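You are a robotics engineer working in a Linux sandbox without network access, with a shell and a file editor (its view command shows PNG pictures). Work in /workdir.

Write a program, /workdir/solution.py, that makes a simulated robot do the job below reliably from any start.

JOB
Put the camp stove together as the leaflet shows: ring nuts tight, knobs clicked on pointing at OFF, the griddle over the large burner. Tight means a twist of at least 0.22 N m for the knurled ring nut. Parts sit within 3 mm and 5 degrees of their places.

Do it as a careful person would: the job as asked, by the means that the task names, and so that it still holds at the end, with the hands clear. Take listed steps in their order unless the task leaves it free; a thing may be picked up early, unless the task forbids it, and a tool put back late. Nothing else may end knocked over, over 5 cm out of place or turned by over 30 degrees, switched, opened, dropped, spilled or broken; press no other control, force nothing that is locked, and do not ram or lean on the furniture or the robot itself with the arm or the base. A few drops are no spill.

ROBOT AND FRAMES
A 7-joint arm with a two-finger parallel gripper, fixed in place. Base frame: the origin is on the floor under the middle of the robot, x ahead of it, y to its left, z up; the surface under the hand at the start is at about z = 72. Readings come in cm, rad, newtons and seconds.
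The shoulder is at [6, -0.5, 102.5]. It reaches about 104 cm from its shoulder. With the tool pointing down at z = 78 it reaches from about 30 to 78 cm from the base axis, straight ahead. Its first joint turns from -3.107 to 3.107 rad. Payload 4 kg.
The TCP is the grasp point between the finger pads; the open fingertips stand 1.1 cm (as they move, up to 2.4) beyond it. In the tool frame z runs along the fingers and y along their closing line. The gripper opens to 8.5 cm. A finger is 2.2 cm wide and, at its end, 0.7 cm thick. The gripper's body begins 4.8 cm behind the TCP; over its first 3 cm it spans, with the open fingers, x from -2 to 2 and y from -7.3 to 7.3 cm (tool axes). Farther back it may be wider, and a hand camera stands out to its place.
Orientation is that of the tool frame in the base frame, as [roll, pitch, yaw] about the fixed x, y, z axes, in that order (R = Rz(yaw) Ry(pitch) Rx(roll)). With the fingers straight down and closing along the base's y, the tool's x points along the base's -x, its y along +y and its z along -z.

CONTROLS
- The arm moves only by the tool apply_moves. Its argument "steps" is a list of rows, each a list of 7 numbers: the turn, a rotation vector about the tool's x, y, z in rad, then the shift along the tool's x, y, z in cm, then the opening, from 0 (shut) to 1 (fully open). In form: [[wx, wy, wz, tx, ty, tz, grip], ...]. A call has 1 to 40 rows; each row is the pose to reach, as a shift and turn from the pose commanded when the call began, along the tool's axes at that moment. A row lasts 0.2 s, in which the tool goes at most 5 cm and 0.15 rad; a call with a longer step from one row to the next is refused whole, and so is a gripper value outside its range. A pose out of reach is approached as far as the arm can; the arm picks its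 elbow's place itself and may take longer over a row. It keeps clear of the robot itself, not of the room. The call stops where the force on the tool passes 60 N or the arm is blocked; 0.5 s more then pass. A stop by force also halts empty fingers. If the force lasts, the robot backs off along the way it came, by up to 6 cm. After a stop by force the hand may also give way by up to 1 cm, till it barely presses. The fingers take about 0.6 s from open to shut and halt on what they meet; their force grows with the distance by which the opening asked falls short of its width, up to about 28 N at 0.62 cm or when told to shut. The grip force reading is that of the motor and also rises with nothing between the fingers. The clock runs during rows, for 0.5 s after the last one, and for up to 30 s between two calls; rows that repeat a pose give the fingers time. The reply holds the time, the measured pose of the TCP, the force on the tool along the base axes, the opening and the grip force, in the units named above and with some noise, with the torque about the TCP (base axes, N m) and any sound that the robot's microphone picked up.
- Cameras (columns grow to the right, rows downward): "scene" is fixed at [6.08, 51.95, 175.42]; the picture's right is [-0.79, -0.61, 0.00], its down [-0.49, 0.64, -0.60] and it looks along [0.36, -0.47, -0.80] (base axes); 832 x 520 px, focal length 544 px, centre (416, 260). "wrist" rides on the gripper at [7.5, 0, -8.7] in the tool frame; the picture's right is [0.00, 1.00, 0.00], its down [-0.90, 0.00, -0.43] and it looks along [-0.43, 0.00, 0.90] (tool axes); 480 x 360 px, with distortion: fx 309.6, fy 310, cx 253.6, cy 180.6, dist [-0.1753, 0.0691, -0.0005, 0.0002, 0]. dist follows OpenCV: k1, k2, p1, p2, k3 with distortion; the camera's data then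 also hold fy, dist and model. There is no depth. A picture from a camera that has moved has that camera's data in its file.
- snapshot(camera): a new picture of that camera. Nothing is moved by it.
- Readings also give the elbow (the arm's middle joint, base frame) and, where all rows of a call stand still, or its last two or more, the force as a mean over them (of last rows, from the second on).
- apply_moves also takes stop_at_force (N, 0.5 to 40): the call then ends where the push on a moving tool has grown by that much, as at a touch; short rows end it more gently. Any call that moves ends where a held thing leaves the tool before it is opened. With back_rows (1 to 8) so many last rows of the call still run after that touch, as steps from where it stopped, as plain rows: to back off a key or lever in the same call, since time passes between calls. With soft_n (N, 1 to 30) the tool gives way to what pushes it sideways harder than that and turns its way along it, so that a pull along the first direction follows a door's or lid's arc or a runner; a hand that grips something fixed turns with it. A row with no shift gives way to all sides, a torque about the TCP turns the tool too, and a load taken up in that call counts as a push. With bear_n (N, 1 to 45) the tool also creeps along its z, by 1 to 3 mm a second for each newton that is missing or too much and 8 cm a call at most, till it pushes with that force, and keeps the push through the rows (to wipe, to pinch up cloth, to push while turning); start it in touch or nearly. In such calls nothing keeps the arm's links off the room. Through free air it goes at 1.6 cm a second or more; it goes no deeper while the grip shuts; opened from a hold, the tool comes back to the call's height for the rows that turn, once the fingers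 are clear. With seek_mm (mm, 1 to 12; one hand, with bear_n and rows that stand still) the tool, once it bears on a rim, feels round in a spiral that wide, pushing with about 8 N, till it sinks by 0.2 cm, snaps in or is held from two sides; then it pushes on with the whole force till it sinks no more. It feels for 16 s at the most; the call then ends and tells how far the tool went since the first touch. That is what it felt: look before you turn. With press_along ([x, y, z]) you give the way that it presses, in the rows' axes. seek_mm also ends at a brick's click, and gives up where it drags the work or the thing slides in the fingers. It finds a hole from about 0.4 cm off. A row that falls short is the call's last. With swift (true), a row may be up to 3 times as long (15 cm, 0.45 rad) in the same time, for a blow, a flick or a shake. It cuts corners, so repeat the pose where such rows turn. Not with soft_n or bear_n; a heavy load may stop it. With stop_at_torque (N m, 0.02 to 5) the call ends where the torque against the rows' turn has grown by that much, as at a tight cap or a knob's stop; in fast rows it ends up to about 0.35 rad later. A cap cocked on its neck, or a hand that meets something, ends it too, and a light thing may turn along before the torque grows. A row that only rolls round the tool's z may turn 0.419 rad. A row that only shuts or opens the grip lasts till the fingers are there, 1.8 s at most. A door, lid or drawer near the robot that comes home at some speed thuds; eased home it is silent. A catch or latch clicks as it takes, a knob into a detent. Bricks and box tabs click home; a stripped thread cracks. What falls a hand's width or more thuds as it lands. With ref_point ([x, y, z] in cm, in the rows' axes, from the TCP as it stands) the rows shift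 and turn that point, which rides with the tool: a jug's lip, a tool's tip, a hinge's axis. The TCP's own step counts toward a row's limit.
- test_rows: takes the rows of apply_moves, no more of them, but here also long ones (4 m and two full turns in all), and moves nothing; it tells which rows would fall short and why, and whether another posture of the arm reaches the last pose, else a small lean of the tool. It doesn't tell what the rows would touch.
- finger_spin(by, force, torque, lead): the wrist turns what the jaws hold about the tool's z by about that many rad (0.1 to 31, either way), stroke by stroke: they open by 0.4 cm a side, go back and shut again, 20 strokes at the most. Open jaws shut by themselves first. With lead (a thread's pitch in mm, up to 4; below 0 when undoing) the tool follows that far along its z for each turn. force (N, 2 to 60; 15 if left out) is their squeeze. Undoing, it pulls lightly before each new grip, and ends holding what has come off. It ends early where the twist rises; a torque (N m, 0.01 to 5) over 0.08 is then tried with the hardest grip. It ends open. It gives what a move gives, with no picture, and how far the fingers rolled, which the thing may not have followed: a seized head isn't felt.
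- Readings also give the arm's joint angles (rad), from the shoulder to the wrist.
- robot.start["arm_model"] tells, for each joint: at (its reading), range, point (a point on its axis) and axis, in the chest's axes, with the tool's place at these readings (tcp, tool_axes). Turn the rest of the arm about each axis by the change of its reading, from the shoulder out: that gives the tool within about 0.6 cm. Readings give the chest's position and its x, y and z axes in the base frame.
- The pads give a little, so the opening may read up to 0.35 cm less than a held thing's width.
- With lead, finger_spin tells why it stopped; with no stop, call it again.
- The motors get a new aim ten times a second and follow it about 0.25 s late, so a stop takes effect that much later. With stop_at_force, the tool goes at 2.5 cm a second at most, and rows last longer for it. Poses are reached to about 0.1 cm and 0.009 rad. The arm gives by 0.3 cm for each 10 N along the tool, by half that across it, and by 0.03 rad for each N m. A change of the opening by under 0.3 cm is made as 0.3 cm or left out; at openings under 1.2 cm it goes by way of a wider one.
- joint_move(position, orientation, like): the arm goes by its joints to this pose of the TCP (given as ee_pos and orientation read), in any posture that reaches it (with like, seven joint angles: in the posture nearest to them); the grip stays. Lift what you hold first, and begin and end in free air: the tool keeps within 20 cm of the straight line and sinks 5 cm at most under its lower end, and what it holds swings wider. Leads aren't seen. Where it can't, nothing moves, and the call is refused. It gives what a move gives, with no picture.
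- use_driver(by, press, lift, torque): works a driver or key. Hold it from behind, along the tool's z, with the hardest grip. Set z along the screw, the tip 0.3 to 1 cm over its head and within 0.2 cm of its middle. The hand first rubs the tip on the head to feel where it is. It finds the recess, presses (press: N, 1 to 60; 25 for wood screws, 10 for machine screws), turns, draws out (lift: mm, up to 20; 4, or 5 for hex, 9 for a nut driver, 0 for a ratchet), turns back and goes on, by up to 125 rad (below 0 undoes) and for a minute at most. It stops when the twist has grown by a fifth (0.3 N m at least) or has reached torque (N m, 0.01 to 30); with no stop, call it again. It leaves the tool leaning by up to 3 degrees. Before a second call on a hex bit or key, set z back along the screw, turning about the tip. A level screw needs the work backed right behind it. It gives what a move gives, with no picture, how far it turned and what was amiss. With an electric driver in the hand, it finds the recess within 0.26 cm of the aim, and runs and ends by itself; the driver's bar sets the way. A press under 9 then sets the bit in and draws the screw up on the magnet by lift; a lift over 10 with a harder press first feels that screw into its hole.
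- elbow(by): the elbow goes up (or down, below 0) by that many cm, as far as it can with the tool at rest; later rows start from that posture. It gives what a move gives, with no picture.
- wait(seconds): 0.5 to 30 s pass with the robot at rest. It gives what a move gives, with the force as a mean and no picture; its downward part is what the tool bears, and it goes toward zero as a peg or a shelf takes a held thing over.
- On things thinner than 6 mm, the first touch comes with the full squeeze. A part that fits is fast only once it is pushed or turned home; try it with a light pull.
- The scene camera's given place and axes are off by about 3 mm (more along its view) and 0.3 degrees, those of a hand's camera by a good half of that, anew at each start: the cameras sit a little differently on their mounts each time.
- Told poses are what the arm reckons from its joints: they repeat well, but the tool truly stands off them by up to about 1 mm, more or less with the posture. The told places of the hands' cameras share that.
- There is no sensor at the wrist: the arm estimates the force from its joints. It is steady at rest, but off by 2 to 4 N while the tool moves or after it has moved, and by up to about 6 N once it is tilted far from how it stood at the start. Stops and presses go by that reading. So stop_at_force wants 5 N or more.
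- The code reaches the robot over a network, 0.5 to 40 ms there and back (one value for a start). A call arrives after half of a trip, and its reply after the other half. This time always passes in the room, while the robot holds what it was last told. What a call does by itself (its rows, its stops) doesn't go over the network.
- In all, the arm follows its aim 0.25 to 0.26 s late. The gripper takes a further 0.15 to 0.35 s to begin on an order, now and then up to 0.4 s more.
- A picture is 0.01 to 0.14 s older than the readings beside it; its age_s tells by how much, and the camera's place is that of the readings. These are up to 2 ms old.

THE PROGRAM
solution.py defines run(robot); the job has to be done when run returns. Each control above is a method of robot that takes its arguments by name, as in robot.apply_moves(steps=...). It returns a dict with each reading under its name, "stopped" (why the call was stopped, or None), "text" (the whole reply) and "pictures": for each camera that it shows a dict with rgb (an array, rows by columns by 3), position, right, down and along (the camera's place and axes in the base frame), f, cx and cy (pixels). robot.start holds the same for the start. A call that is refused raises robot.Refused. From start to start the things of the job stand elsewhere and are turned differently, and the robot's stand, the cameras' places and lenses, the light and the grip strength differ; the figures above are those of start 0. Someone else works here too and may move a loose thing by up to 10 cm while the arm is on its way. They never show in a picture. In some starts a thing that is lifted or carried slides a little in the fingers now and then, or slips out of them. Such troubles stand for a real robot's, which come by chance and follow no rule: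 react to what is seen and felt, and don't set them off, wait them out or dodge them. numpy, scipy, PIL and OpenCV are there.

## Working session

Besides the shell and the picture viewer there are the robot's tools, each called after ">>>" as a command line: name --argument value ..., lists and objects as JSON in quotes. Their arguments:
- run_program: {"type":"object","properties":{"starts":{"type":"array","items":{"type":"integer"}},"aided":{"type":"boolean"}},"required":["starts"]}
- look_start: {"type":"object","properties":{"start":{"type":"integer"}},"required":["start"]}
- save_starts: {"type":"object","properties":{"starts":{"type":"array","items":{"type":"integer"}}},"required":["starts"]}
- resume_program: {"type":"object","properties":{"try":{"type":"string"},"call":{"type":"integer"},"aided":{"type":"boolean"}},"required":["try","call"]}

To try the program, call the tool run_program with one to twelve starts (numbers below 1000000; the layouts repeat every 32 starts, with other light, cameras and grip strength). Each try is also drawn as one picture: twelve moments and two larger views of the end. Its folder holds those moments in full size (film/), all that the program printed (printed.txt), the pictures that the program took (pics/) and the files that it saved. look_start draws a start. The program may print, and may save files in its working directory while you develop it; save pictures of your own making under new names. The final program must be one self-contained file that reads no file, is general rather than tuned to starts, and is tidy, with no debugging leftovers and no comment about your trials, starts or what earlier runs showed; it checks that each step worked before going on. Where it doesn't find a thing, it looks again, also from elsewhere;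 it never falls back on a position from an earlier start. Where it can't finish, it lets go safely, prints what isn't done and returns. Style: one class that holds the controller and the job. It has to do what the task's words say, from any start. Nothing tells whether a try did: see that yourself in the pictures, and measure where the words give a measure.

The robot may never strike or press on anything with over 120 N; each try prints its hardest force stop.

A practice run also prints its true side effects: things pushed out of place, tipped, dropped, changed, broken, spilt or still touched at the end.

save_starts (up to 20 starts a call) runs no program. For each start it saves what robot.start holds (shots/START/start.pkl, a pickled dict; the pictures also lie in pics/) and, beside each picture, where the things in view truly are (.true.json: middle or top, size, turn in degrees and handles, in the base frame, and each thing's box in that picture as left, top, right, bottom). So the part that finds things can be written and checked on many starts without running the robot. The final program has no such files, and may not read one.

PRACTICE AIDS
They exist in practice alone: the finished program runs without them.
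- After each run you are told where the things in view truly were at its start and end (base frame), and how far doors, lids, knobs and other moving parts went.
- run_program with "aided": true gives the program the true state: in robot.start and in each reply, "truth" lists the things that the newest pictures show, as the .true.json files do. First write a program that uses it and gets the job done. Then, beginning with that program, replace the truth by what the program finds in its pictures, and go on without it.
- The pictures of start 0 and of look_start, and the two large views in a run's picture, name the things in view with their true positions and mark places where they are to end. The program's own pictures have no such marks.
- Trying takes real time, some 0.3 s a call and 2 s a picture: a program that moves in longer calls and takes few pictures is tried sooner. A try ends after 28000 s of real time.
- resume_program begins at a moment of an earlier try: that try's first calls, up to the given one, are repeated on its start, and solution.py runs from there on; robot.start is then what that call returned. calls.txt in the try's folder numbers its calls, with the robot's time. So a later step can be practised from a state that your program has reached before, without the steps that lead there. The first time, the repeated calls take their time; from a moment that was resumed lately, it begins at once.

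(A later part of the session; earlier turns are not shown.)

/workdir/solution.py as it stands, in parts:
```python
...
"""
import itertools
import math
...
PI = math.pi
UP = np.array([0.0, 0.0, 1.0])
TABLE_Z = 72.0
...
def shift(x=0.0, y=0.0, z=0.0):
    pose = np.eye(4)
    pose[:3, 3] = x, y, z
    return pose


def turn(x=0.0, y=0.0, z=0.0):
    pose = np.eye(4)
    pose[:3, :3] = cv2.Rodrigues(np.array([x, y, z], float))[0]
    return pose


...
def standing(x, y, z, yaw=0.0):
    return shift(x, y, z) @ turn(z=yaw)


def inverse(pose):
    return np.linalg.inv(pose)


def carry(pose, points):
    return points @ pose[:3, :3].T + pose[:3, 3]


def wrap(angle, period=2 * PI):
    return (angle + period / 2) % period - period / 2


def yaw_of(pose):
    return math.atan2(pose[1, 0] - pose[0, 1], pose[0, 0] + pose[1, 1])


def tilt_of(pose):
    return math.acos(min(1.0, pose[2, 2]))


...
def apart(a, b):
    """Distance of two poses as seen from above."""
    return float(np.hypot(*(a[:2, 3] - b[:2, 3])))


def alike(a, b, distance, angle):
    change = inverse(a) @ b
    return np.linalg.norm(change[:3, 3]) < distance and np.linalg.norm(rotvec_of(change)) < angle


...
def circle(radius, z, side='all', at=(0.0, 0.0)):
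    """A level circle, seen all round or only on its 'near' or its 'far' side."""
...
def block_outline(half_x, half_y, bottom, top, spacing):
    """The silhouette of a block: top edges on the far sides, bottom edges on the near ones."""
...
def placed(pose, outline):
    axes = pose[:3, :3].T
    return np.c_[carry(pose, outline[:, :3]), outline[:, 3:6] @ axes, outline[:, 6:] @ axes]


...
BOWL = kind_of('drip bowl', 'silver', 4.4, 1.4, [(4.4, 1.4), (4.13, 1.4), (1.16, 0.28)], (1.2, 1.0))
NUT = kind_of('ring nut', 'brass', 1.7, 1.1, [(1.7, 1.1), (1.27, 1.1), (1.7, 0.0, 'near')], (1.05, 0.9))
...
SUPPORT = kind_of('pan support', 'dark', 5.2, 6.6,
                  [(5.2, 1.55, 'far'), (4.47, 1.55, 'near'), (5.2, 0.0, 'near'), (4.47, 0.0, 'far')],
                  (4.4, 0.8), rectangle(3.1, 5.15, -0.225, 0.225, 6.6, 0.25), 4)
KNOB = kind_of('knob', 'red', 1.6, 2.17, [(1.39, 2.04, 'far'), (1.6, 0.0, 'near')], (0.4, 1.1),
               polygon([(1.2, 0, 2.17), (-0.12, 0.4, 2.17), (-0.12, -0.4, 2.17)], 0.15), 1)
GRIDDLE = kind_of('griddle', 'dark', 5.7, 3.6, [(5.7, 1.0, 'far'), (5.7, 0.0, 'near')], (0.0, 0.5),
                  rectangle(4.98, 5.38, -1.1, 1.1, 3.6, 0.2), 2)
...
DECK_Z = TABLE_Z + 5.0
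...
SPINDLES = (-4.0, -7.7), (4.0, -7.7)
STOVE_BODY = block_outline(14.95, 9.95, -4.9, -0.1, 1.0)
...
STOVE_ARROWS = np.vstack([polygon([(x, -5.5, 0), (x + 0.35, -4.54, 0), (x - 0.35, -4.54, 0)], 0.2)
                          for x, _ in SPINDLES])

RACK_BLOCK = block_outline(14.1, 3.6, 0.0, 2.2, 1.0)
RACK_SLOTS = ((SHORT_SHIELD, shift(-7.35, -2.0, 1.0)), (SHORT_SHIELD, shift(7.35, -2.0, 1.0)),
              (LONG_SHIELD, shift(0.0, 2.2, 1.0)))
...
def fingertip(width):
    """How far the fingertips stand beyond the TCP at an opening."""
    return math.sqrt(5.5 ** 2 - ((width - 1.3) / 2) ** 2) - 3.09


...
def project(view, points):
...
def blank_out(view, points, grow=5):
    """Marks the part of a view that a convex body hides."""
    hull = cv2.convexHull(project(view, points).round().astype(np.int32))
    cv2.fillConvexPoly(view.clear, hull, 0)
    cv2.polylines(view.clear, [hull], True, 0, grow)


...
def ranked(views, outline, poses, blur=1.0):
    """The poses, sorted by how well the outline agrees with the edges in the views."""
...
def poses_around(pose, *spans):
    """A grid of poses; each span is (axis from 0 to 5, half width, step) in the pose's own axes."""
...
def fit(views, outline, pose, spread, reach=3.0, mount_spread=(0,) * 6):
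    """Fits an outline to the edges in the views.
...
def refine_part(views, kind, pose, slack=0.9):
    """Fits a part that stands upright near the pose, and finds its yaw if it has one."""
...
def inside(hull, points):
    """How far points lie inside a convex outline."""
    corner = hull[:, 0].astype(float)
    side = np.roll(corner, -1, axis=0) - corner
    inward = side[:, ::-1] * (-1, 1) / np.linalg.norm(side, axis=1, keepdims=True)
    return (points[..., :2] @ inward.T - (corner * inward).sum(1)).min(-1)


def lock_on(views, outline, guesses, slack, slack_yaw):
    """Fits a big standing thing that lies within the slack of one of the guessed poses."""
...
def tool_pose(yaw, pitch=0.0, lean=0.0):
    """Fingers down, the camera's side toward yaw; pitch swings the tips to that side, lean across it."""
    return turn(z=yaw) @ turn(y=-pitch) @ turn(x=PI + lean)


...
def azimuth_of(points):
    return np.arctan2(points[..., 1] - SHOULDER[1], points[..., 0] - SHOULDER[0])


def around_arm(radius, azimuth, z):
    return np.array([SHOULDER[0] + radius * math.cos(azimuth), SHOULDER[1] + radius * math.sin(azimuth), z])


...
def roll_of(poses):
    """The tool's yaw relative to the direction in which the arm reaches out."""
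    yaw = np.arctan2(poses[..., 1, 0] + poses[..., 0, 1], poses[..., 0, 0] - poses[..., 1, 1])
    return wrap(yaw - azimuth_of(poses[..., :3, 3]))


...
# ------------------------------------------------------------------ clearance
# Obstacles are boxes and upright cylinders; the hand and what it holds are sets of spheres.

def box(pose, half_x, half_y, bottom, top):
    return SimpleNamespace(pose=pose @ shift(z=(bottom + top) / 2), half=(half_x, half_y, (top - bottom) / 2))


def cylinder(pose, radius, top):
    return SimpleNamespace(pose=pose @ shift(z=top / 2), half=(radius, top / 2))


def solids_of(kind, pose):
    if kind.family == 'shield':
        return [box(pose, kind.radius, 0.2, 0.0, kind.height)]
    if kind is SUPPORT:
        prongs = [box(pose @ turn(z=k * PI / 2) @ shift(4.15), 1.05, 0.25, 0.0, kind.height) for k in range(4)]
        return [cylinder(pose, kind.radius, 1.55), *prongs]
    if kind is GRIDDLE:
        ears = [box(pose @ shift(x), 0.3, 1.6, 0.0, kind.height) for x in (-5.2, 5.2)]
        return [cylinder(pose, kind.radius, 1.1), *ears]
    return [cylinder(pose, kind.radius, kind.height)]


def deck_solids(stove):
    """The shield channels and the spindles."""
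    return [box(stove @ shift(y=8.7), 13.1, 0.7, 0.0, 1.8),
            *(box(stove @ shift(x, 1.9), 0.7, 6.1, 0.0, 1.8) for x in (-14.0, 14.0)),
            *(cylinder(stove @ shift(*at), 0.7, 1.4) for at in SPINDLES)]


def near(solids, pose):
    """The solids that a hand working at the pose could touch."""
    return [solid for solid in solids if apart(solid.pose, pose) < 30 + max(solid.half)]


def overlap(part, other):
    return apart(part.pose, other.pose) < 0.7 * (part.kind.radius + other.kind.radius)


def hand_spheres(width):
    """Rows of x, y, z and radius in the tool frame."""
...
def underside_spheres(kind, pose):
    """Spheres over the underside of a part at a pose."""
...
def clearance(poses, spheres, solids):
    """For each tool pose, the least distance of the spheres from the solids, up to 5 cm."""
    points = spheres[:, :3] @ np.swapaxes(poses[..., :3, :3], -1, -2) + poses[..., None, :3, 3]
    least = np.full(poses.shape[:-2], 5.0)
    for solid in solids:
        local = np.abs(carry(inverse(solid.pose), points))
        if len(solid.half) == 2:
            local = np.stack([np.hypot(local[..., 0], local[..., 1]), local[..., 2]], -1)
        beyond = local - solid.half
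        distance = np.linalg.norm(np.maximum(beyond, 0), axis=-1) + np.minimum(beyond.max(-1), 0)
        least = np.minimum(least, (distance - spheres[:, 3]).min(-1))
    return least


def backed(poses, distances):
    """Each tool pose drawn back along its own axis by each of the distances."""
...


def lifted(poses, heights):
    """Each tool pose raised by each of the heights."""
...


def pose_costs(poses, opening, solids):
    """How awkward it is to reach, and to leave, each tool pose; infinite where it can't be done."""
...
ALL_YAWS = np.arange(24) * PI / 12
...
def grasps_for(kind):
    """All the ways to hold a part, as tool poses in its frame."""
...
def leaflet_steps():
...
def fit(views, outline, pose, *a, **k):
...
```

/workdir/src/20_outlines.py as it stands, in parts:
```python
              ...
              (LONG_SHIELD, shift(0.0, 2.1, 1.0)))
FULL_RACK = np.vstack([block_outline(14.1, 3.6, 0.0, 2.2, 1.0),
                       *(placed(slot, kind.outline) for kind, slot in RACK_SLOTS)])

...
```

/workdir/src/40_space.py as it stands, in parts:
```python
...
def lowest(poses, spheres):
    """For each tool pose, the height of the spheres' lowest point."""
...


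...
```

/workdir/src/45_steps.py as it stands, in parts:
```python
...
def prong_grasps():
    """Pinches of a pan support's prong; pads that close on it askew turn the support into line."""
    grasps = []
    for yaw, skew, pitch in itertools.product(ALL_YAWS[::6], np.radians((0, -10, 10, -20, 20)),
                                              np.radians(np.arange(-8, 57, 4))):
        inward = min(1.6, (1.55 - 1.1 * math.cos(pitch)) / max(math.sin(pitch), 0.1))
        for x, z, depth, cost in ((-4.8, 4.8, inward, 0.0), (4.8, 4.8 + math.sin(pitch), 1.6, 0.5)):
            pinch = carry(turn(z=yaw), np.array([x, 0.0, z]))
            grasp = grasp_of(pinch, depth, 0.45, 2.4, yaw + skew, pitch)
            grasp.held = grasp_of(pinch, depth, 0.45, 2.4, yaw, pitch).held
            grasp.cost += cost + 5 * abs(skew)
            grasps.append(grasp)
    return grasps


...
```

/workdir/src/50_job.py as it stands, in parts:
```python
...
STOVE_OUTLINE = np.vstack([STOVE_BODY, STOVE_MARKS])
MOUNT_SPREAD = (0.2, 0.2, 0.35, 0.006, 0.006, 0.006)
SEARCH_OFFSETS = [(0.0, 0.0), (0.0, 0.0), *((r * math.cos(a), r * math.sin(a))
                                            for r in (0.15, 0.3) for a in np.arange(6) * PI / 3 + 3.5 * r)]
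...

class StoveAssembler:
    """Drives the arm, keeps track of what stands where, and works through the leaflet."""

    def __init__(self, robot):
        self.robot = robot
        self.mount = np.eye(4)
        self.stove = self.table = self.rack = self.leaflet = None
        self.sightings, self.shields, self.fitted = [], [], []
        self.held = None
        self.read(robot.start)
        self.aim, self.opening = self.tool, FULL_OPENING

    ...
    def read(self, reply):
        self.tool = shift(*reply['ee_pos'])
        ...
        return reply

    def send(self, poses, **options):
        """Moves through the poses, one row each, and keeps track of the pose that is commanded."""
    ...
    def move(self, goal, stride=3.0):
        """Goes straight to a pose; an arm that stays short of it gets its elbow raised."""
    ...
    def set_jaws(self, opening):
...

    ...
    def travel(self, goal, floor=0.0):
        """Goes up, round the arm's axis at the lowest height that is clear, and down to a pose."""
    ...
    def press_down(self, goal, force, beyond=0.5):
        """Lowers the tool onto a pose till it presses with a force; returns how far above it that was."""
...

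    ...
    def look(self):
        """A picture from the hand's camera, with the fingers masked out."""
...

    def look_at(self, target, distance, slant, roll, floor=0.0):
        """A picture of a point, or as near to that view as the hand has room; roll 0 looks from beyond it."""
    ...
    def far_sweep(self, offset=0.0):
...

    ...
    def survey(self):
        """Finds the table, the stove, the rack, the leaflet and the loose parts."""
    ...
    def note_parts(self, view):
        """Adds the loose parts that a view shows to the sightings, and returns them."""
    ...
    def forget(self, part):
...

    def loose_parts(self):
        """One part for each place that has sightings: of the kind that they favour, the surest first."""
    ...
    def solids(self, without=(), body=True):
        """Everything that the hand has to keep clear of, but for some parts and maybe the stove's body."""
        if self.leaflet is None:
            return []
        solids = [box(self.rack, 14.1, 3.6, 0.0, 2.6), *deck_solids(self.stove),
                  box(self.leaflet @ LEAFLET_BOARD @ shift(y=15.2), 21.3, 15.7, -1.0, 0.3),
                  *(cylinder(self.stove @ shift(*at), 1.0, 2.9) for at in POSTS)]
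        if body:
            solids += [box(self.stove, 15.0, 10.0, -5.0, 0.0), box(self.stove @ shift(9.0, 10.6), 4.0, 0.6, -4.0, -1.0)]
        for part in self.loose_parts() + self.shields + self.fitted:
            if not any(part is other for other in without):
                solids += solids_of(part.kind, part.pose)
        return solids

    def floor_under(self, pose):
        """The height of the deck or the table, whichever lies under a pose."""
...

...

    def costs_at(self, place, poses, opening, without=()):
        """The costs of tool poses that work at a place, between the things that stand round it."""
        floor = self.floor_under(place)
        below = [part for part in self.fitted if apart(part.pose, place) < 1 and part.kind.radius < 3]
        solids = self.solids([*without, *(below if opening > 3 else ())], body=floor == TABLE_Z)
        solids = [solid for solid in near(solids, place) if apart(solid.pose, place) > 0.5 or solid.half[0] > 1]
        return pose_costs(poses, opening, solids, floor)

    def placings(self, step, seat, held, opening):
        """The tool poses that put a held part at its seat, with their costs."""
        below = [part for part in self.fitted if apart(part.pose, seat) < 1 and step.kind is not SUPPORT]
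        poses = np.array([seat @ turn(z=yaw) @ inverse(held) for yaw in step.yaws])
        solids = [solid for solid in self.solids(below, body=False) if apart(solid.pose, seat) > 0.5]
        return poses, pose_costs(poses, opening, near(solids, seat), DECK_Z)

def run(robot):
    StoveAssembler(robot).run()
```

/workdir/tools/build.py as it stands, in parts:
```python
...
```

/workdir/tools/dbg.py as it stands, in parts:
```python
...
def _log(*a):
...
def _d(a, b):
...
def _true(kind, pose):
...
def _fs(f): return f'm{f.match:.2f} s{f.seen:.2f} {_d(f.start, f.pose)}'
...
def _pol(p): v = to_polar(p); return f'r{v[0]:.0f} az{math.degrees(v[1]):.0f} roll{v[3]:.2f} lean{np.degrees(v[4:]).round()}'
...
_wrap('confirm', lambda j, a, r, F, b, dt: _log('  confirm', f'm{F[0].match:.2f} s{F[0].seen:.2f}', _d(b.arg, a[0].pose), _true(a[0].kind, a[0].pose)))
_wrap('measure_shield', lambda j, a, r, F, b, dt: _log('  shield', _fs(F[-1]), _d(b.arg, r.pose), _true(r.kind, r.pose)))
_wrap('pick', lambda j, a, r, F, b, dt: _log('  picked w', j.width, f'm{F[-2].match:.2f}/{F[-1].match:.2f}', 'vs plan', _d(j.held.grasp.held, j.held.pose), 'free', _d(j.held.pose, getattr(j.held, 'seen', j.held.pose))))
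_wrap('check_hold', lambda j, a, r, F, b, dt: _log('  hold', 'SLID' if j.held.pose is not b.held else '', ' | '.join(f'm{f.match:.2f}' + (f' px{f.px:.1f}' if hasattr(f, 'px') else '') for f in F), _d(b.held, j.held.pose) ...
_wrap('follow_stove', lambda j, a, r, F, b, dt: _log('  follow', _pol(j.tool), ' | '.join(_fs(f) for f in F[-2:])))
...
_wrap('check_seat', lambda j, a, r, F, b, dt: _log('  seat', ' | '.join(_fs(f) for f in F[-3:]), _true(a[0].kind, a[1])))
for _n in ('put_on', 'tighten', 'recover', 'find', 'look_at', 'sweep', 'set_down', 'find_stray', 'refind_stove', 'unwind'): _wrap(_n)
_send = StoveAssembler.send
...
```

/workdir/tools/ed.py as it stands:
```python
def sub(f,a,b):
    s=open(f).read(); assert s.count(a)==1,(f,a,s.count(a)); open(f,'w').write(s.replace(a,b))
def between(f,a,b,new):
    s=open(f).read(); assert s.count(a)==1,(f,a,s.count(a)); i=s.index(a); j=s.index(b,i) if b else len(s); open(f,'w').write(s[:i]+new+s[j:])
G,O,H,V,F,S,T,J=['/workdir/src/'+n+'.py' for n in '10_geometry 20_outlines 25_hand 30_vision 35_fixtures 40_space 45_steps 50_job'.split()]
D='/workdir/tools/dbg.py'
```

```bash
cd /workdir; python3 - <<'EOF'
exec(open('/workdir/tools/ed.py').read())
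between(S,"def box(pose","def deck_solids",'''def box(pose, half_x, half_y, bottom, top):
    return SimpleNamespace(pose=pose @ shift(z=(bottom + top) / 2), half=(half_x, half_y, (top - bottom) / 2))


def tube(pose, outer, top, inner=None):
    """An upright tube; without an inner radius it is solid."""
    middle = 0.0 if inner is None else (inner + outer) / 2
    return SimpleNamespace(pose=pose @ shift(z=top / 2), middle=middle, half=(outer - middle, top / 2))


def solids_of(kind, pose):
    if kind.family == 'shield':
        return [box(pose, kind.radius, 0.4, 0.0, kind.height)]
    if kind is BOWL:
        return [tube(pose, kind.radius, kind.height, 3.7), tube(pose, 3.8, 0.3)]
    if kind is SUPPORT:
        prongs = [box(pose @ turn(z=k * PI / 2) @ shift(4.15), 1.05, 0.25, 0.0, kind.height) for k in range(4)]
        return [tube(pose, kind.radius, 1.55, 4.45), *prongs]
    if kind is GRIDDLE:
        ears = [box(pose @ shift(x), 0.3, 1.6, 0.0, kind.height) for x in (-5.2, 5.2)]
        return [tube(pose, kind.radius, 1.1), *ears]
    return [tube(pose, kind.radius, kind.height)]


''')
sub(S,"*(cylinder(stove @ shift(*at), 0.7, 1.4) for at in SPINDLES)]","*(tube(stove @ shift(*at), 0.7, 1.4) for at in SPINDLES)]")
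sub(S,"boxes and upright cylinders;","boxes and tubes;")
sub(S,"local = np.stack([np.hypot(local[..., 0], local[..., 1]), local[..., 2]], -1)","local = np.stack([np.abs(np.hypot(local[..., 0], local[..., 1]) - solid.middle), local[..., 2]], -1)")
sub(J,"*(cylinder(self.stove @ shift(*at), 1.0, 2.9)","*(tube(self.stove @ shift(*at), 1.0, 2.9)")
sub(J,"box(self.rack, 14.1, 3.6, 0.0, 2.6)","box(self.rack, 14.1, 3.6, 0.0, 2.8)")
sub(J,"        self.held = None\n        self.read(robot.start)","        self.held = self.lost = None\n        self.failed = []\n        self.read(robot.start)")
between(J,"    def costs_at(","    def placings(",'')
between(J,"\n\ndef run(robot)",None,'''
    def plan(self, part, step=None):
        """The grasp that suits both where the part stands and, with a step, where it goes."""
        grasps, floor = grasps_for(part), self.floor_under(part.pose)
        poses = part.pose @ np.array([grasp.pose for grasp in grasps])
        solids = near(self.solids([part], body=floor < DECK_Z), part.pose)
        costs = pose_costs(poses, grasps[0].opening, solids, floor)
        costs += [grasp.cost for grasp in grasps] + 0.1 * np.abs(roll_of(poses) - roll_of(self.tool))
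        for failed in self.failed:
            costs += [3.0 * alike(pose, failed, 1.5, 0.35) for pose in poses]
        best, least = None, np.inf
        for index in np.argsort(costs):
            if costs[index] + 0.05 >= least:
                break
            grasp, cost = grasps[index], costs[index]
            if step is not None:
                cost += self.placings(step, self.stove @ step.seat, grasp.held, grasp.opening)[1].min()
            if cost < least:
                best, least = grasp, cost
        if best is None:
            raise RuntimeError(f'there is no way to take the {part.kind.name}')
        return best

    # -------------------------------------------------------------- finding

    def find(self, kind):
        """A loose part of a kind; looks the table over again where none is known."""
        if kind.family == 'shield':
            return self.find_shield(kind)
        if self.lost is not None:
            stray, self.lost = self.find_stray(kind, self.lost), None
            if stray is not None:
                return stray
        for search in (self.far_sweep, self.near_sweep, lambda: self.far_sweep(0.2), None):
            parts = [part for part in self.loose_parts() if part.kind is kind]
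            if parts:
                return min(parts[:2], key=lambda part: any(apart(part.pose, pose) < 8 for pose in self.failed))
            for view in search() if search else ():
                self.note_parts(view)
        raise RuntimeError(f'no {kind.name} was found')

    def find_stray(self, kind, place):
        for slant, roll in ((0.0, 0.0), (0.45, -1.3), (0.45, 1.3), (0.3, PI)):
            self.note_parts(self.look_at(np.r_[place[:2], TABLE_Z + 2], 30.0, slant, roll))

    def find_shield(self, kind):
        """A shield that is still to be fitted; finds the rack anew if the shield is not where it was."""
        for _ in range(2):
            shield = next((part for part in self.shields if part.kind is kind), None)
            if shield is None:
                break
            if self.measure_shield(shield):
                return shield
            self.find_rack(shield)
        raise RuntimeError(f'no {kind.name} was found')

    def measure_shield(self, shield):
        """Measures a standing shield in two views in which its ends show; tells whether it is there."""
        middle = carry(shield.pose, 6 * UP)
        facing = min((wrap(yaw_of(shield.pose) + side - azimuth_of(middle)) for side in (-PI / 2, PI / 2)), key=abs)
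        facing += PI if abs(facing) < 1.0 else 0.0
        shield.views = [self.look_at(middle, 20 + shield.kind.radius, 0.45, facing + side) for side in (-0.5, 0.5)]
        outline = shield.kind.outline
        pose = ranked(shield.views, outline, poses_around(shield.pose, (0, 2.0, 0.1), (1, 0.8, 0.1)))[0]
        found = fit(shield.views, outline, pose, (1, 0.3, 0.05, 0.02, 0, 0.01))
        if found.match > 0.35:
            shield.pose, shield.views = straightened(found.pose), shield.views
        return found.match > 0.35

    def find_rack(self, shield):
        """Looks for the rack, with the shields that are left in it, round its last place."""
        views = [self.look_at(self.rack[:3, 3], 42.0, 0.4, PI + side) for side in (-0.7, 0.7)]
        outline = np.vstack([RACK_BLOCK, *(placed(inverse(self.rack) @ part.pose, part.kind.outline)
                                           for part in self.shields)])
        found = lock_on(views, outline, [self.rack], (11, 11), 0.3)
        if found.match > 0.35:
            for part in self.shields:
                part.pose = found.pose @ inverse(self.rack) @ part.pose
            self.rack = found.pose

    def confirm(self, part, view, sightings=()):
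        """Takes a part's pose from a close view, or forgets the part if it is not there."""
        if part.kind.family == 'shield':
            found = fit([*part.views, view], part.kind.outline, part.pose, (0.1, 0.3, 0.02, 0.02, 0, 0.01), 4.0)
            if found.match < 0.3:
                raise RuntimeError(f'the {part.kind.name} is not where it was')
            part.pose = straightened(found.pose)
            return
        found = refine_part([view], part.kind, part.pose)
        rivals = [other for other in sightings if overlap(other, part) and other.kind is not part.kind
                  and other.match > found.match + 0.1]
        self.forget(part)
        if found.match < 0.35 or found.seen < 0.3 or rivals:
            self.sightings += [other for other in sightings if overlap(other, part)]
            raise RuntimeError(f'the {part.kind.name} is not where it was')
        if part.kind.symmetry:
            period = 2 * PI / part.kind.symmetry
            found.pose = found.pose @ turn(z=period * round((yaw_of(part.pose) - yaw_of(found.pose)) / period))
        part.pose, part.weight = found.pose, 10.0
        self.sightings.append(part)

    # -------------------------------------------------------------- holding

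    def pick(self, part, step=None):
        """Takes a part up, looking at it again as the hand comes near."""
        self.failed.append(part.pose)
        grasp = self.plan(part, step)
        for _ in range(3):
            self.opening = grasp.opening
            self.travel(backed(part.pose @ grasp.pose, [9.0])[0])
            view = self.look()
            self.confirm(part, view, self.note_parts(view))
            grasp = self.plan(part, step)
            if alike(backed(part.pose @ grasp.pose, [9.0])[0], self.tool, 2.0, 0.3):
                break
        self.move(backed(part.pose @ grasp.pose, [2.4])[0])
        self.confirm(part, self.look())
        goal = self.failed[-1] = part.pose @ grasp.pose
        self.move(backed(goal, [2.1])[0])
        self.send(backed(goal, (1.7, 1.3, 0.9, 0.6, 0.35, 0.15, 0.0, 0.0)), stop_at_force=8.0)
        if not alike(self.tool, goal, 0.25, 0.04):
            raise RuntimeError(f'the fingers met something on their way to the {part.kind.name}')
        self.set_jaws(max(grasp.width - 0.8, 0.0))
        if not max(0.5 * grasp.width, grasp.width - 0.4) < self.width < grasp.width + 0.35:
            raise RuntimeError(f'the fingers did not close on the {part.kind.name}')
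        self.failed.pop()
        self.held = SimpleNamespace(kind=part.kind, pose=grasp.held, grasp=grasp, width=self.width, part=part)
        if part.kind.family == 'shield':
            self.shields = [other for other in self.shields if other is not part]
            self.send(backed(self.aim, np.arange(1, 9) * 0.4))
            return
        self.forget(part)
        view, outline = self.look(), part.kind.outline
        guesses = [part.pose, *(self.tool @ turn(z=a) @ grasp.held for a in np.linspace(-0.1, 0.1, 11))]
        found = fit([view], outline, ranked([view], outline, guesses)[0], (0.3, 0.3, 0.02, 0.01, 0.01, 0.1), 5.0)
        self.held.pose = inverse(self.tool) @ found.pose
        self.held.seen = self.fit_held(view, self.held.pose).pose
        self.move(lifted(self.aim, [2.0])[0], 1.0)

    def holding(self):
        return self.held is not None and self.width > max(0.5 * self.held.width, self.held.width - 0.4)

    def fit_held(self, view, pose, search=False):
        """Fits the held part, which can slide and turn between the pads; the pose is in the tool frame."""
        pads = shift(z=fingertip(self.width) - 0.6)
        outline, guess = placed(inverse(pads) @ pose, self.held.kind.outline), self.tool @ pads
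        if search:
            guess = ranked([view], outline, poses_around(guess, (0, 0.9, 0.1), (2, 0.9, 0.15), (4, 0.2, 0.05)))[0]
        found = fit([view], outline, guess, (0.2, 0.03, 0.2, 0.03, 0.05, 0.01))
        found.pose = inverse(self.tool) @ found.pose @ inverse(pads) @ pose
        return found

    def check_hold(self, view):
        """Makes sure that the part is still held, and measures it anew if it has slid."""
        held = self.held
        if not self.holding():
            raise RuntimeError(f'the {held.kind.name} has slipped out')
        if held.kind.family == 'shield':
            return
        found = max((self.fit_held(view, held.seen, search) for search in (False, True)), key=lambda f: f.match)
        before, now = (project(view, carry(self.tool @ pose, held.kind.outline[:, :3]))
                       for pose in (held.seen, found.pose))
        if found.match > 0.35 and np.linalg.norm(now - before, axis=1).mean() > 2.5:
            held.pose, held.seen = found.pose @ inverse(held.seen) @ held.pose, found.pose
        if held.kind is KNOB:
            found = fit([view], KNOB.marks, self.tool @ held.pose, (0.3, 0.3, 0, 0, 0, 0.2))
            if found.match > 0.6:
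                held.pose = held.pose @ turn(z=yaw_of(inverse(self.tool @ held.pose) @ found.pose))

    def let_go(self):
        """Opens the fingers round the held part, and returns the pose in which it is left."""
        pose, opening, self.held = self.tool @ self.held.pose, self.held.grasp.opening, None
        self.set_jaws(opening)
        return pose

    def set_down(self):
        """Puts the held part on a free patch of the table, as nearly upright as the hand can get it."""
        held = self.held
        if held.kind.family == 'shield':
            goal = held.part.pose @ held.grasp.pose
            self.shields.insert(0, held.part)
        else:
            goal = self.plan_rest()
        self.travel(lifted(goal, [3.5])[0])
        self.press_down(goal, 6.0, 0.2)
        self.lost = self.let_go()[:3, 3]
        self.move(backed(self.aim, [6.0])[0], 2.0)

    def plan_rest(self):
        """The tool pose for set_down."""
        held, solids = self.held, self.solids()
        upright = inverse(held.pose)
        axis = np.cross(upright[:3, 2], -UP)
        axis /= np.linalg.norm(axis) + 1e-9
        tilts, yaws = (grid.ravel() for grid in np.meshgrid(np.radians(np.arange(0, 81, 5)), ALL_YAWS))
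        poses = np.array([turn(z=yaw) @ turn(*axis * tilt) @ upright for tilt, yaw in zip(tilts, yaws)])
        touch = lowest(poses, underside_spheres(held.kind, held.pose))
        drops = np.maximum(touch + 0.15 - lowest(poses, hand_spheres(held.grasp.opening)), 0)
        poses[:, 2, 3] += drops - touch
        spots = [shift(*around_arm(radius, azimuth, TABLE_Z))
                 for radius in np.arange(36, 73, 4) for azimuth in np.arange(-1.6, 1.6, 0.08)]
        probe = np.array([[0.0, 0.0, 1.0, held.kind.radius + 3.0 * (tilt_of(upright) < 2.3)]])
        spots = [spot for spot in spots if inside(self.table, spot[:3, 3]) > 10 and clearance(spot, probe, solids) > 3]
        best, least = None, np.inf
        for rank, spot in enumerate(sorted(spots, key=lambda spot: apart(spot, self.tool))[::2]):
            costs = pose_costs(spot @ poses, held.grasp.opening, near(solids, spot), TABLE_Z)
            costs += 6 * tilts + drops + 0.03 * apart(spot, self.tool)
            if costs.min() < least:
                best, least = spot @ poses[costs.argmin()], costs.min()
            if least < 1.5 + rank / 2:
                break
        if best is None:
            raise RuntimeError(f'there is no room to put the {held.kind.name} down')
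        return best

    # -------------------------------------------------------------- fitting

    def follow_stove(self, step, view):
        """The seat of a step as a view shows it."""
        kind = self.held.kind
        view = SimpleNamespace(**{**vars(view), 'clear': view.clear.copy(), 'fields': {}})
        if kind is not SUPPORT and kind.family != 'shield':
            shape = np.vstack([circle(kind.radius, z)[:, :3] for z in (0, kind.height)])
            blank_out(view, carry(self.tool @ self.held.pose, shape))
        if fit([view], np.vstack([STOVE_BODY, STOVE_ARROWS]), self.stove, (0.1, 0.1, 0.02, 0, 0, 0.005)).match < 0.22:
            self.stove_in_doubt = True
            raise RuntimeError('the stove is not where it was')
        seat = self.stove @ step.seat
        if step.guide is not None:
            found = fit([view], step.guide, seat, (0.1, 0.1, 0, 0, 0, 0), 4.0)
            if found.match > 0.5 and found.seen > 0.5:
                return found.pose
        return seat

    def put_on(self, step):
        """Carries the held part over its place and lowers it home."""
        kind, grasp = step.kind, self.held.grasp
        seat = self.stove @ step.seat
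        poses, costs = self.placings(step, seat, self.held.pose, grasp.opening)
        spin = turn(z=step.yaws[np.argmin(costs + 0.05 * np.abs(roll_of(poses) - roll_of(self.tool)))])
        goal = seat @ spin @ inverse(self.held.pose)
        aside = goal[:3, 0] * (1, 1, 0) * (0.0 if step.guide is None or kind is SUPPORT else -0.9 * kind.radius)
        self.travel(lifted(shift(*aside) @ goal, [8.0])[0])
        view = self.look()
        self.check_hold(view)
        seat = self.follow_stove(step, view) @ spin
        goal = self.lower(step, seat)
        if kind is KNOB:
            self.snap_on(seat)
        self.lost = self.let_go()[:3, 3]
        if kind is NUT:
            self.tighten(seat)
        self.move(backed(self.aim, [6.0])[0], 2.0)
        self.check_seat(step, seat)
        self.lost = None

    def lower(self, step, seat):
        """Lowers the held part till it rests on its seat; where it catches, tries again close by."""
        rest = 0.9 if step.kind is NUT else 0.0
        for offset in SEARCH_OFFSETS:
            for _ in range(3):
                hover = lifted(shift(*offset) @ seat @ inverse(self.held.pose), [step.hover])[0]
                self.move(hover)
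                self.check_hold(self.look())
                goal = shift(*offset) @ seat @ inverse(self.held.pose)
                if alike(lifted(goal, [step.hover])[0], hover, 0.1, 0.03):
                    break
            if tilt_of(inverse(self.held.grasp.held) @ self.held.pose) > MOST_SAG:
                break
            self.move(lifted(goal, [step.hover])[0])
            if self.press_down(goal, step.force)[0] < rest + 0.3:
                return
            self.move(lifted(self.aim, [0.5])[0], 1.0)
        raise RuntimeError(f'the {step.kind.name} does not go home')

    def snap_on(self, seat):
        """Trues the knob's pointer, and presses the knob till it clicks."""
        self.check_hold(self.look())
        pose = self.aim @ self.held.pose
        self.move(pose @ turn(z=wrap(yaw_of(seat) - yaw_of(pose))) @ inverse(self.held.pose))
        goal = shift(z=seat[2, 3] - pose[2, 3]) @ self.aim
        for force in (28.0, 36.0):
            if 'snap' in str(self.press_down(goal, force, force / 20)[1].get('heard')):
                return
        raise RuntimeError('the knob does not click')

    def tighten(self, seat):
        """Runs the nut down its post till it is tight."""
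        opening = self.opening
        roll = float(np.clip(roll_of(self.tool), -2, 2))
        goal = seat @ shift(z=0.9 + 0.33 + fingertip(3.4))
        goal[:3, :3] = tool_pose(azimuth_of(goal[:3, 3]) + roll)[:3, :3]
        self.move(goal, 1.0)
        for _ in range(5):
            reply = self.read(self.robot.finger_spin(by=16.0, force=20.0, torque=NUT_TORQUE, lead=1.5))
            self.aim, self.opening = self.tool, opening
            if reply['stopped']:
                break
        if 'torque asked' not in (reply['stopped'] or ''):
            self.move(backed(self.aim, [6.0])[0], 2.0)
            raise RuntimeError('the ring nut does not come tight')

    def check_seat(self, step, seat):
        """Looks whether the part that was let go sits in its place."""
        part = SimpleNamespace(kind=step.kind, pose=seat)
        if step.kind.family == 'shield':
            self.shields.insert(0, part)
            if not self.measure_shield(part) or abs((inverse(seat) @ part.pose)[0, 3]) > 0.22:
                raise RuntimeError(f'the {step.kind.name} is not in its place')
            self.shields.pop(0)
        else:
            views = [self.look()]
            for roll in (-1.3, 1.3, None):
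                found = fit(views, step.kind.outline, seat, (0.15, 0.15, 0.1, 0.02, 0.02, 0.1), 5.0)
                if found.match > 0.35 and alike(found.pose, seat, 0.27, 0.08):
                    break
                if roll is None:
                    raise RuntimeError(f'the {step.kind.name} is not in its place')
                views.append(self.look_at(seat[:3, 3], 20.0, 0.4, roll))
        self.fitted.append(SimpleNamespace(kind=step.kind, pose=seat))

    # -------------------------------------------------------------- the whole job

    def recover(self):
        """Gets the hand empty and clear after a mishap."""
        if self.holding():
            self.move(lifted(self.aim, [3.0])[0], 1.0)
            self.set_down()
            return
        if self.held is not None:
            self.lost, self.held = (self.tool @ self.held.pose)[:3, 3], None
        elif self.opening < self.width:
            self.set_jaws(self.width + 1.4)
        self.move(backed(self.aim, [4.0])[0], 2.0)

    def fit_part(self, step):
        """Tries a step till its part is in place; a part that has fallen over is stood up first."""
        self.failed, trouble = [], None
        for _ in range(ATTEMPTS):
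            try:
                if trouble is not None:
                    self.recover()
                    trouble = None
                part = self.find(step.kind)
                if tilt_of(part.pose) > 0.1:
                    self.pick(part)
                    self.set_down()
                    continue
                self.pick(part, step)
                self.put_on(step)
                return
            except (RuntimeError, self.robot.Refused) as error:
                trouble = error
        raise RuntimeError(trouble or f'the {step.kind.name} does not stay upright')

    def run(self):
        steps = leaflet_steps()
        try:
            self.survey()
            while steps:
                self.fit_part(steps[0])
                steps.pop(0)
        except (RuntimeError, self.robot.Refused) as trouble:
            print(f'Stopped, because {trouble}. Not fitted:', ', '.join(step.kind.name for step in steps))
            with contextlib.suppress(RuntimeError, self.robot.Refused):
                self.recover()
        with contextlib.suppress(RuntimeError, self.robot.Refused):
            self.move(lifted(self.aim, [max(0.0, 108.0 - self.aim[2, 3])])[0])


def run(robot):
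    StoveAssembler(robot).run()
''') if "\n\ndef run(robot)" in open(J).read() else print('??')
sub(G,"import itertools","import contextlib\nimport itertools")
sub(O,"FULL_RACK = np.vstack([block_outline(14.1, 3.6, 0.0, 2.2, 1.0),\n                       *(placed","RACK_BLOCK = block_outline(14.1, 3.6, 0.0, 2.2, 1.0)\nFULL_RACK = np.vstack([RACK_BLOCK, *(placed")
between(J,"SEARCH_OFFSETS =","class Stove",'''SEARCH_OFFSETS = (0.0, 0.0), (0.0, 0.0), (0.15, 0.0), (-0.15, 0.0), (0.0, 0.15), (0.0, -0.15)
ATTEMPTS = 8
MOST_SAG = 0.25
NUT_TORQUE = 0.33


def straightened(pose):
    """A leaning shield's pose, set upright about its middle."""
    return standing(*carry(pose, 5 * UP)[:2], pose[2, 3], yaw_of(pose))


''')
EOF
grep -n "def placings" -A8 src/50_job.py; grep -h HEARD runs/01*/log.txt | awk '{print $4,$5,$6}' | sort | uniq -c; python3 tools/build.py dbg; python3 -m pyflakes solution.py 2>/dev/null | head
```

```text
252:    def placings(self, step, seat, held, opening):
253-        """The tool poses that put a held part at its seat, with their costs."""
254-        below = [part for part in self.fitted if apart(part.pose, seat) < 1 and step.kind is not SUPPORT]
255-        poses = np.array([seat @ turn(z=yaw) @ inverse(held) for yaw in step.yaws])
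256-        solids = [solid for solid in self.solids(below, body=False) if apart(solid.pose, seat) > 0.5]
257-        return poses, pose_costs(poses, opening, near(solids, seat), DECK_Z)
258-    def plan(self, part, step=None):
259-        """The grasp that suits both where the part stands and, with a step, where it goes."""
260-        grasps, floor = grasps_for(part), self.floor_under(part.pose)
     11 HEARD snap put_on/press_down
```

```bash
cd /workdir; python3 - <<'EOF'
exec(open('/workdir/tools/ed.py').read())
sub(J,"DECK_Z)\n    def plan(","DECK_Z)\n\n    def plan(")
sub(T,"""        for x, z, depth, cost in ((-4.8, 4.8, inward, 0.0), (4.8, 4.8 + math.sin(pitch), 1.6, 0.5)):
""","""        ways = (-4.8, 4.8, inward, 0.0), (4.8, 4.8 + math.sin(pitch), 1.6, 0.5)
        for x, z, depth, cost in ways[:2 if pitch < 0.85 else 1]:
""")
sub(J,"""            self.stove_in_doubt = True
            raise RuntimeError('the stove is not where it was')""","""            self.find_stove()
            raise RuntimeError('the stove is not where it was')""")
sub(J,"np.vstack([STOVE_BODY, STOVE_ARROWS]), self.stove, (0.1,","STOVE_SHELL, self.stove, (0.1,")
sub(J,"MOUNT_SPREAD =","STOVE_SHELL = np.vstack([STOVE_BODY, STOVE_ARROWS])\nMOUNT_SPREAD =")
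between(J,"    def find_rack(","    def confirm(",'''    def find_again(self, pose, outline, contents):
        """Looks for a big thing round its last pose; returns its pose, and moves its contents along."""
        views = [self.look_at(pose[:3, 3], 45.0, 0.35, roll) for roll in (-1.9, PI, 1.9)]
        found = lock_on(views, outline, [pose], (11, 11), 0.25)
        if found.match < 0.3:
            return pose
        for part in contents:
            part.pose = found.pose @ inverse(pose) @ part.pose
        return found.pose

''')
sub(J,"            self.find_stove()\n","            self.stove = self.find_again(self.stove, STOVE_SHELL, self.fitted)\n")
sub(J,"            self.find_rack(shield)\n","""            left = [placed(inverse(self.rack) @ part.pose, part.kind.outline) for part in self.shields]
            self.rack = self.find_again(self.rack, np.vstack([RACK_BLOCK, *left]), self.shields)
""")
sub(J,"shield.pose, shield.views = straightened(found.pose), shield.views","shield.pose = straightened(found.pose)")
between(J,"    def snap_on(","    def check_seat(",'''    def point_knob(self, seat):
        """Turns the held knob about its axis till it points as it should."""
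        self.check_hold(self.look())
        pose = self.aim @ self.held.pose
        error = wrap(yaw_of(seat) - yaw_of(pose))
        if abs(error) > 0.02:
            self.move(pose @ turn(z=error) @ inverse(self.held.pose))

    def snap_on(self, seat):
        """Presses the knob till it clicks, or holds against a light pull."""
        self.point_knob(seat)
        goal = shift(z=(seat - self.aim @ self.held.pose)[2, 3]) @ self.aim
        for force in (28.0, 36.0):
            if 'snap' in str(self.press_down(goal, force, force / 20)[1].get('heard')):
                return
            self.move(goal, 1.0)
            if self.send(lifted(goal, np.arange(1, 7) * 0.1), stop_at_force=6.0)['stopped']:
                return
        raise RuntimeError('the knob does not click')

    def tighten(self, seat):
        """Runs the nut down its post till it is tight; one that jams on the way is undone."""
        opening, turned = self.opening, 0.0
        roll = float(np.clip(roll_of(self.tool), -2, 2))
        goal = seat @ shift(z=NUT_TRAVEL + WALLS['nut'][0] + fingertip(2 * NUT.radius))
        goal[:3, :3] = tool_pose(azimuth_of(goal[:3, 3]) + roll)[:3, :3]
        self.move(goal, 1.0)
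        for _ in range(5):
            reply = self.read(self.robot.finger_spin(by=16.0, force=20.0, torque=NUT_TORQUE, lead=NUT_LEAD))
            turned += reply['fingers rolled']
            if reply['stopped']:
                break
        tight, early = 'torque asked' in (reply['stopped'] or ''), turned < 22.0
        if tight and early:
            self.read(self.robot.finger_spin(by=-turned - 3.0, force=30.0, lead=-NUT_LEAD))
        self.aim, self.opening = self.tool, opening
        if early or not tight:
            self.set_jaws(opening)
            raise RuntimeError('the ring nut does not come tight')

''')
sub(J,"NUT_TORQUE = 0.33\n","NUT_TORQUE, NUT_LEAD, NUT_TRAVEL = 0.33, 1.5, 0.9\n")
sub(J,"rest = 0.9 if step.kind is NUT else 0.0","rest = NUT_TRAVEL if step.kind is NUT else 0.0")
sub(J,"        goal = self.lower(step, seat)\n","        self.lower(step, seat)\n")
sub(J,"""        self.failed.append(part.pose)
        grasp = self.plan(part, step)
""","""        self.failed.append(part.pose)
        try:
            grasp = self.plan(part, step)
        except RuntimeError:
            self.confirm(part, self.look_at(part.pose[:3, 3], 25.0, 0.0, 0.0))
            grasp = self.plan(part, step)
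""")
sub(D,"""+ (f' px{f.px:.1f}' if hasattr(f, 'px') else '')""","")
sub(D,"'SLID' if j.held.pose is not b.held else ''","'SLID' if not alike(j.held.pose, b.held, 1e-3, 1) else ''")
sub(D,"'set_down', 'find_stray', 'refind_stove', 'unwind'","'set_down', 'find_stray', 'find_again', 'unwind', 'lower', 'snap_on'")
sub(D,"_log('  shield', _fs(F[-1]), _d(b.arg, r.pose), _true(r.kind, r.pose))","_log('  shield', _pol(j.tool), _fs(F[-1]), _d(b.arg, a[0].pose), _true(a[0].kind, a[0].pose))")
sub(D,"f'm{F[-2].match:.2f}/{F[-1].match:.2f}', 'vs plan'","[round(f.match, 2) for f in F[-2:]], 'vs plan'")
EOF
python3 tools/build.py dbg
```

```text
(no output)
```

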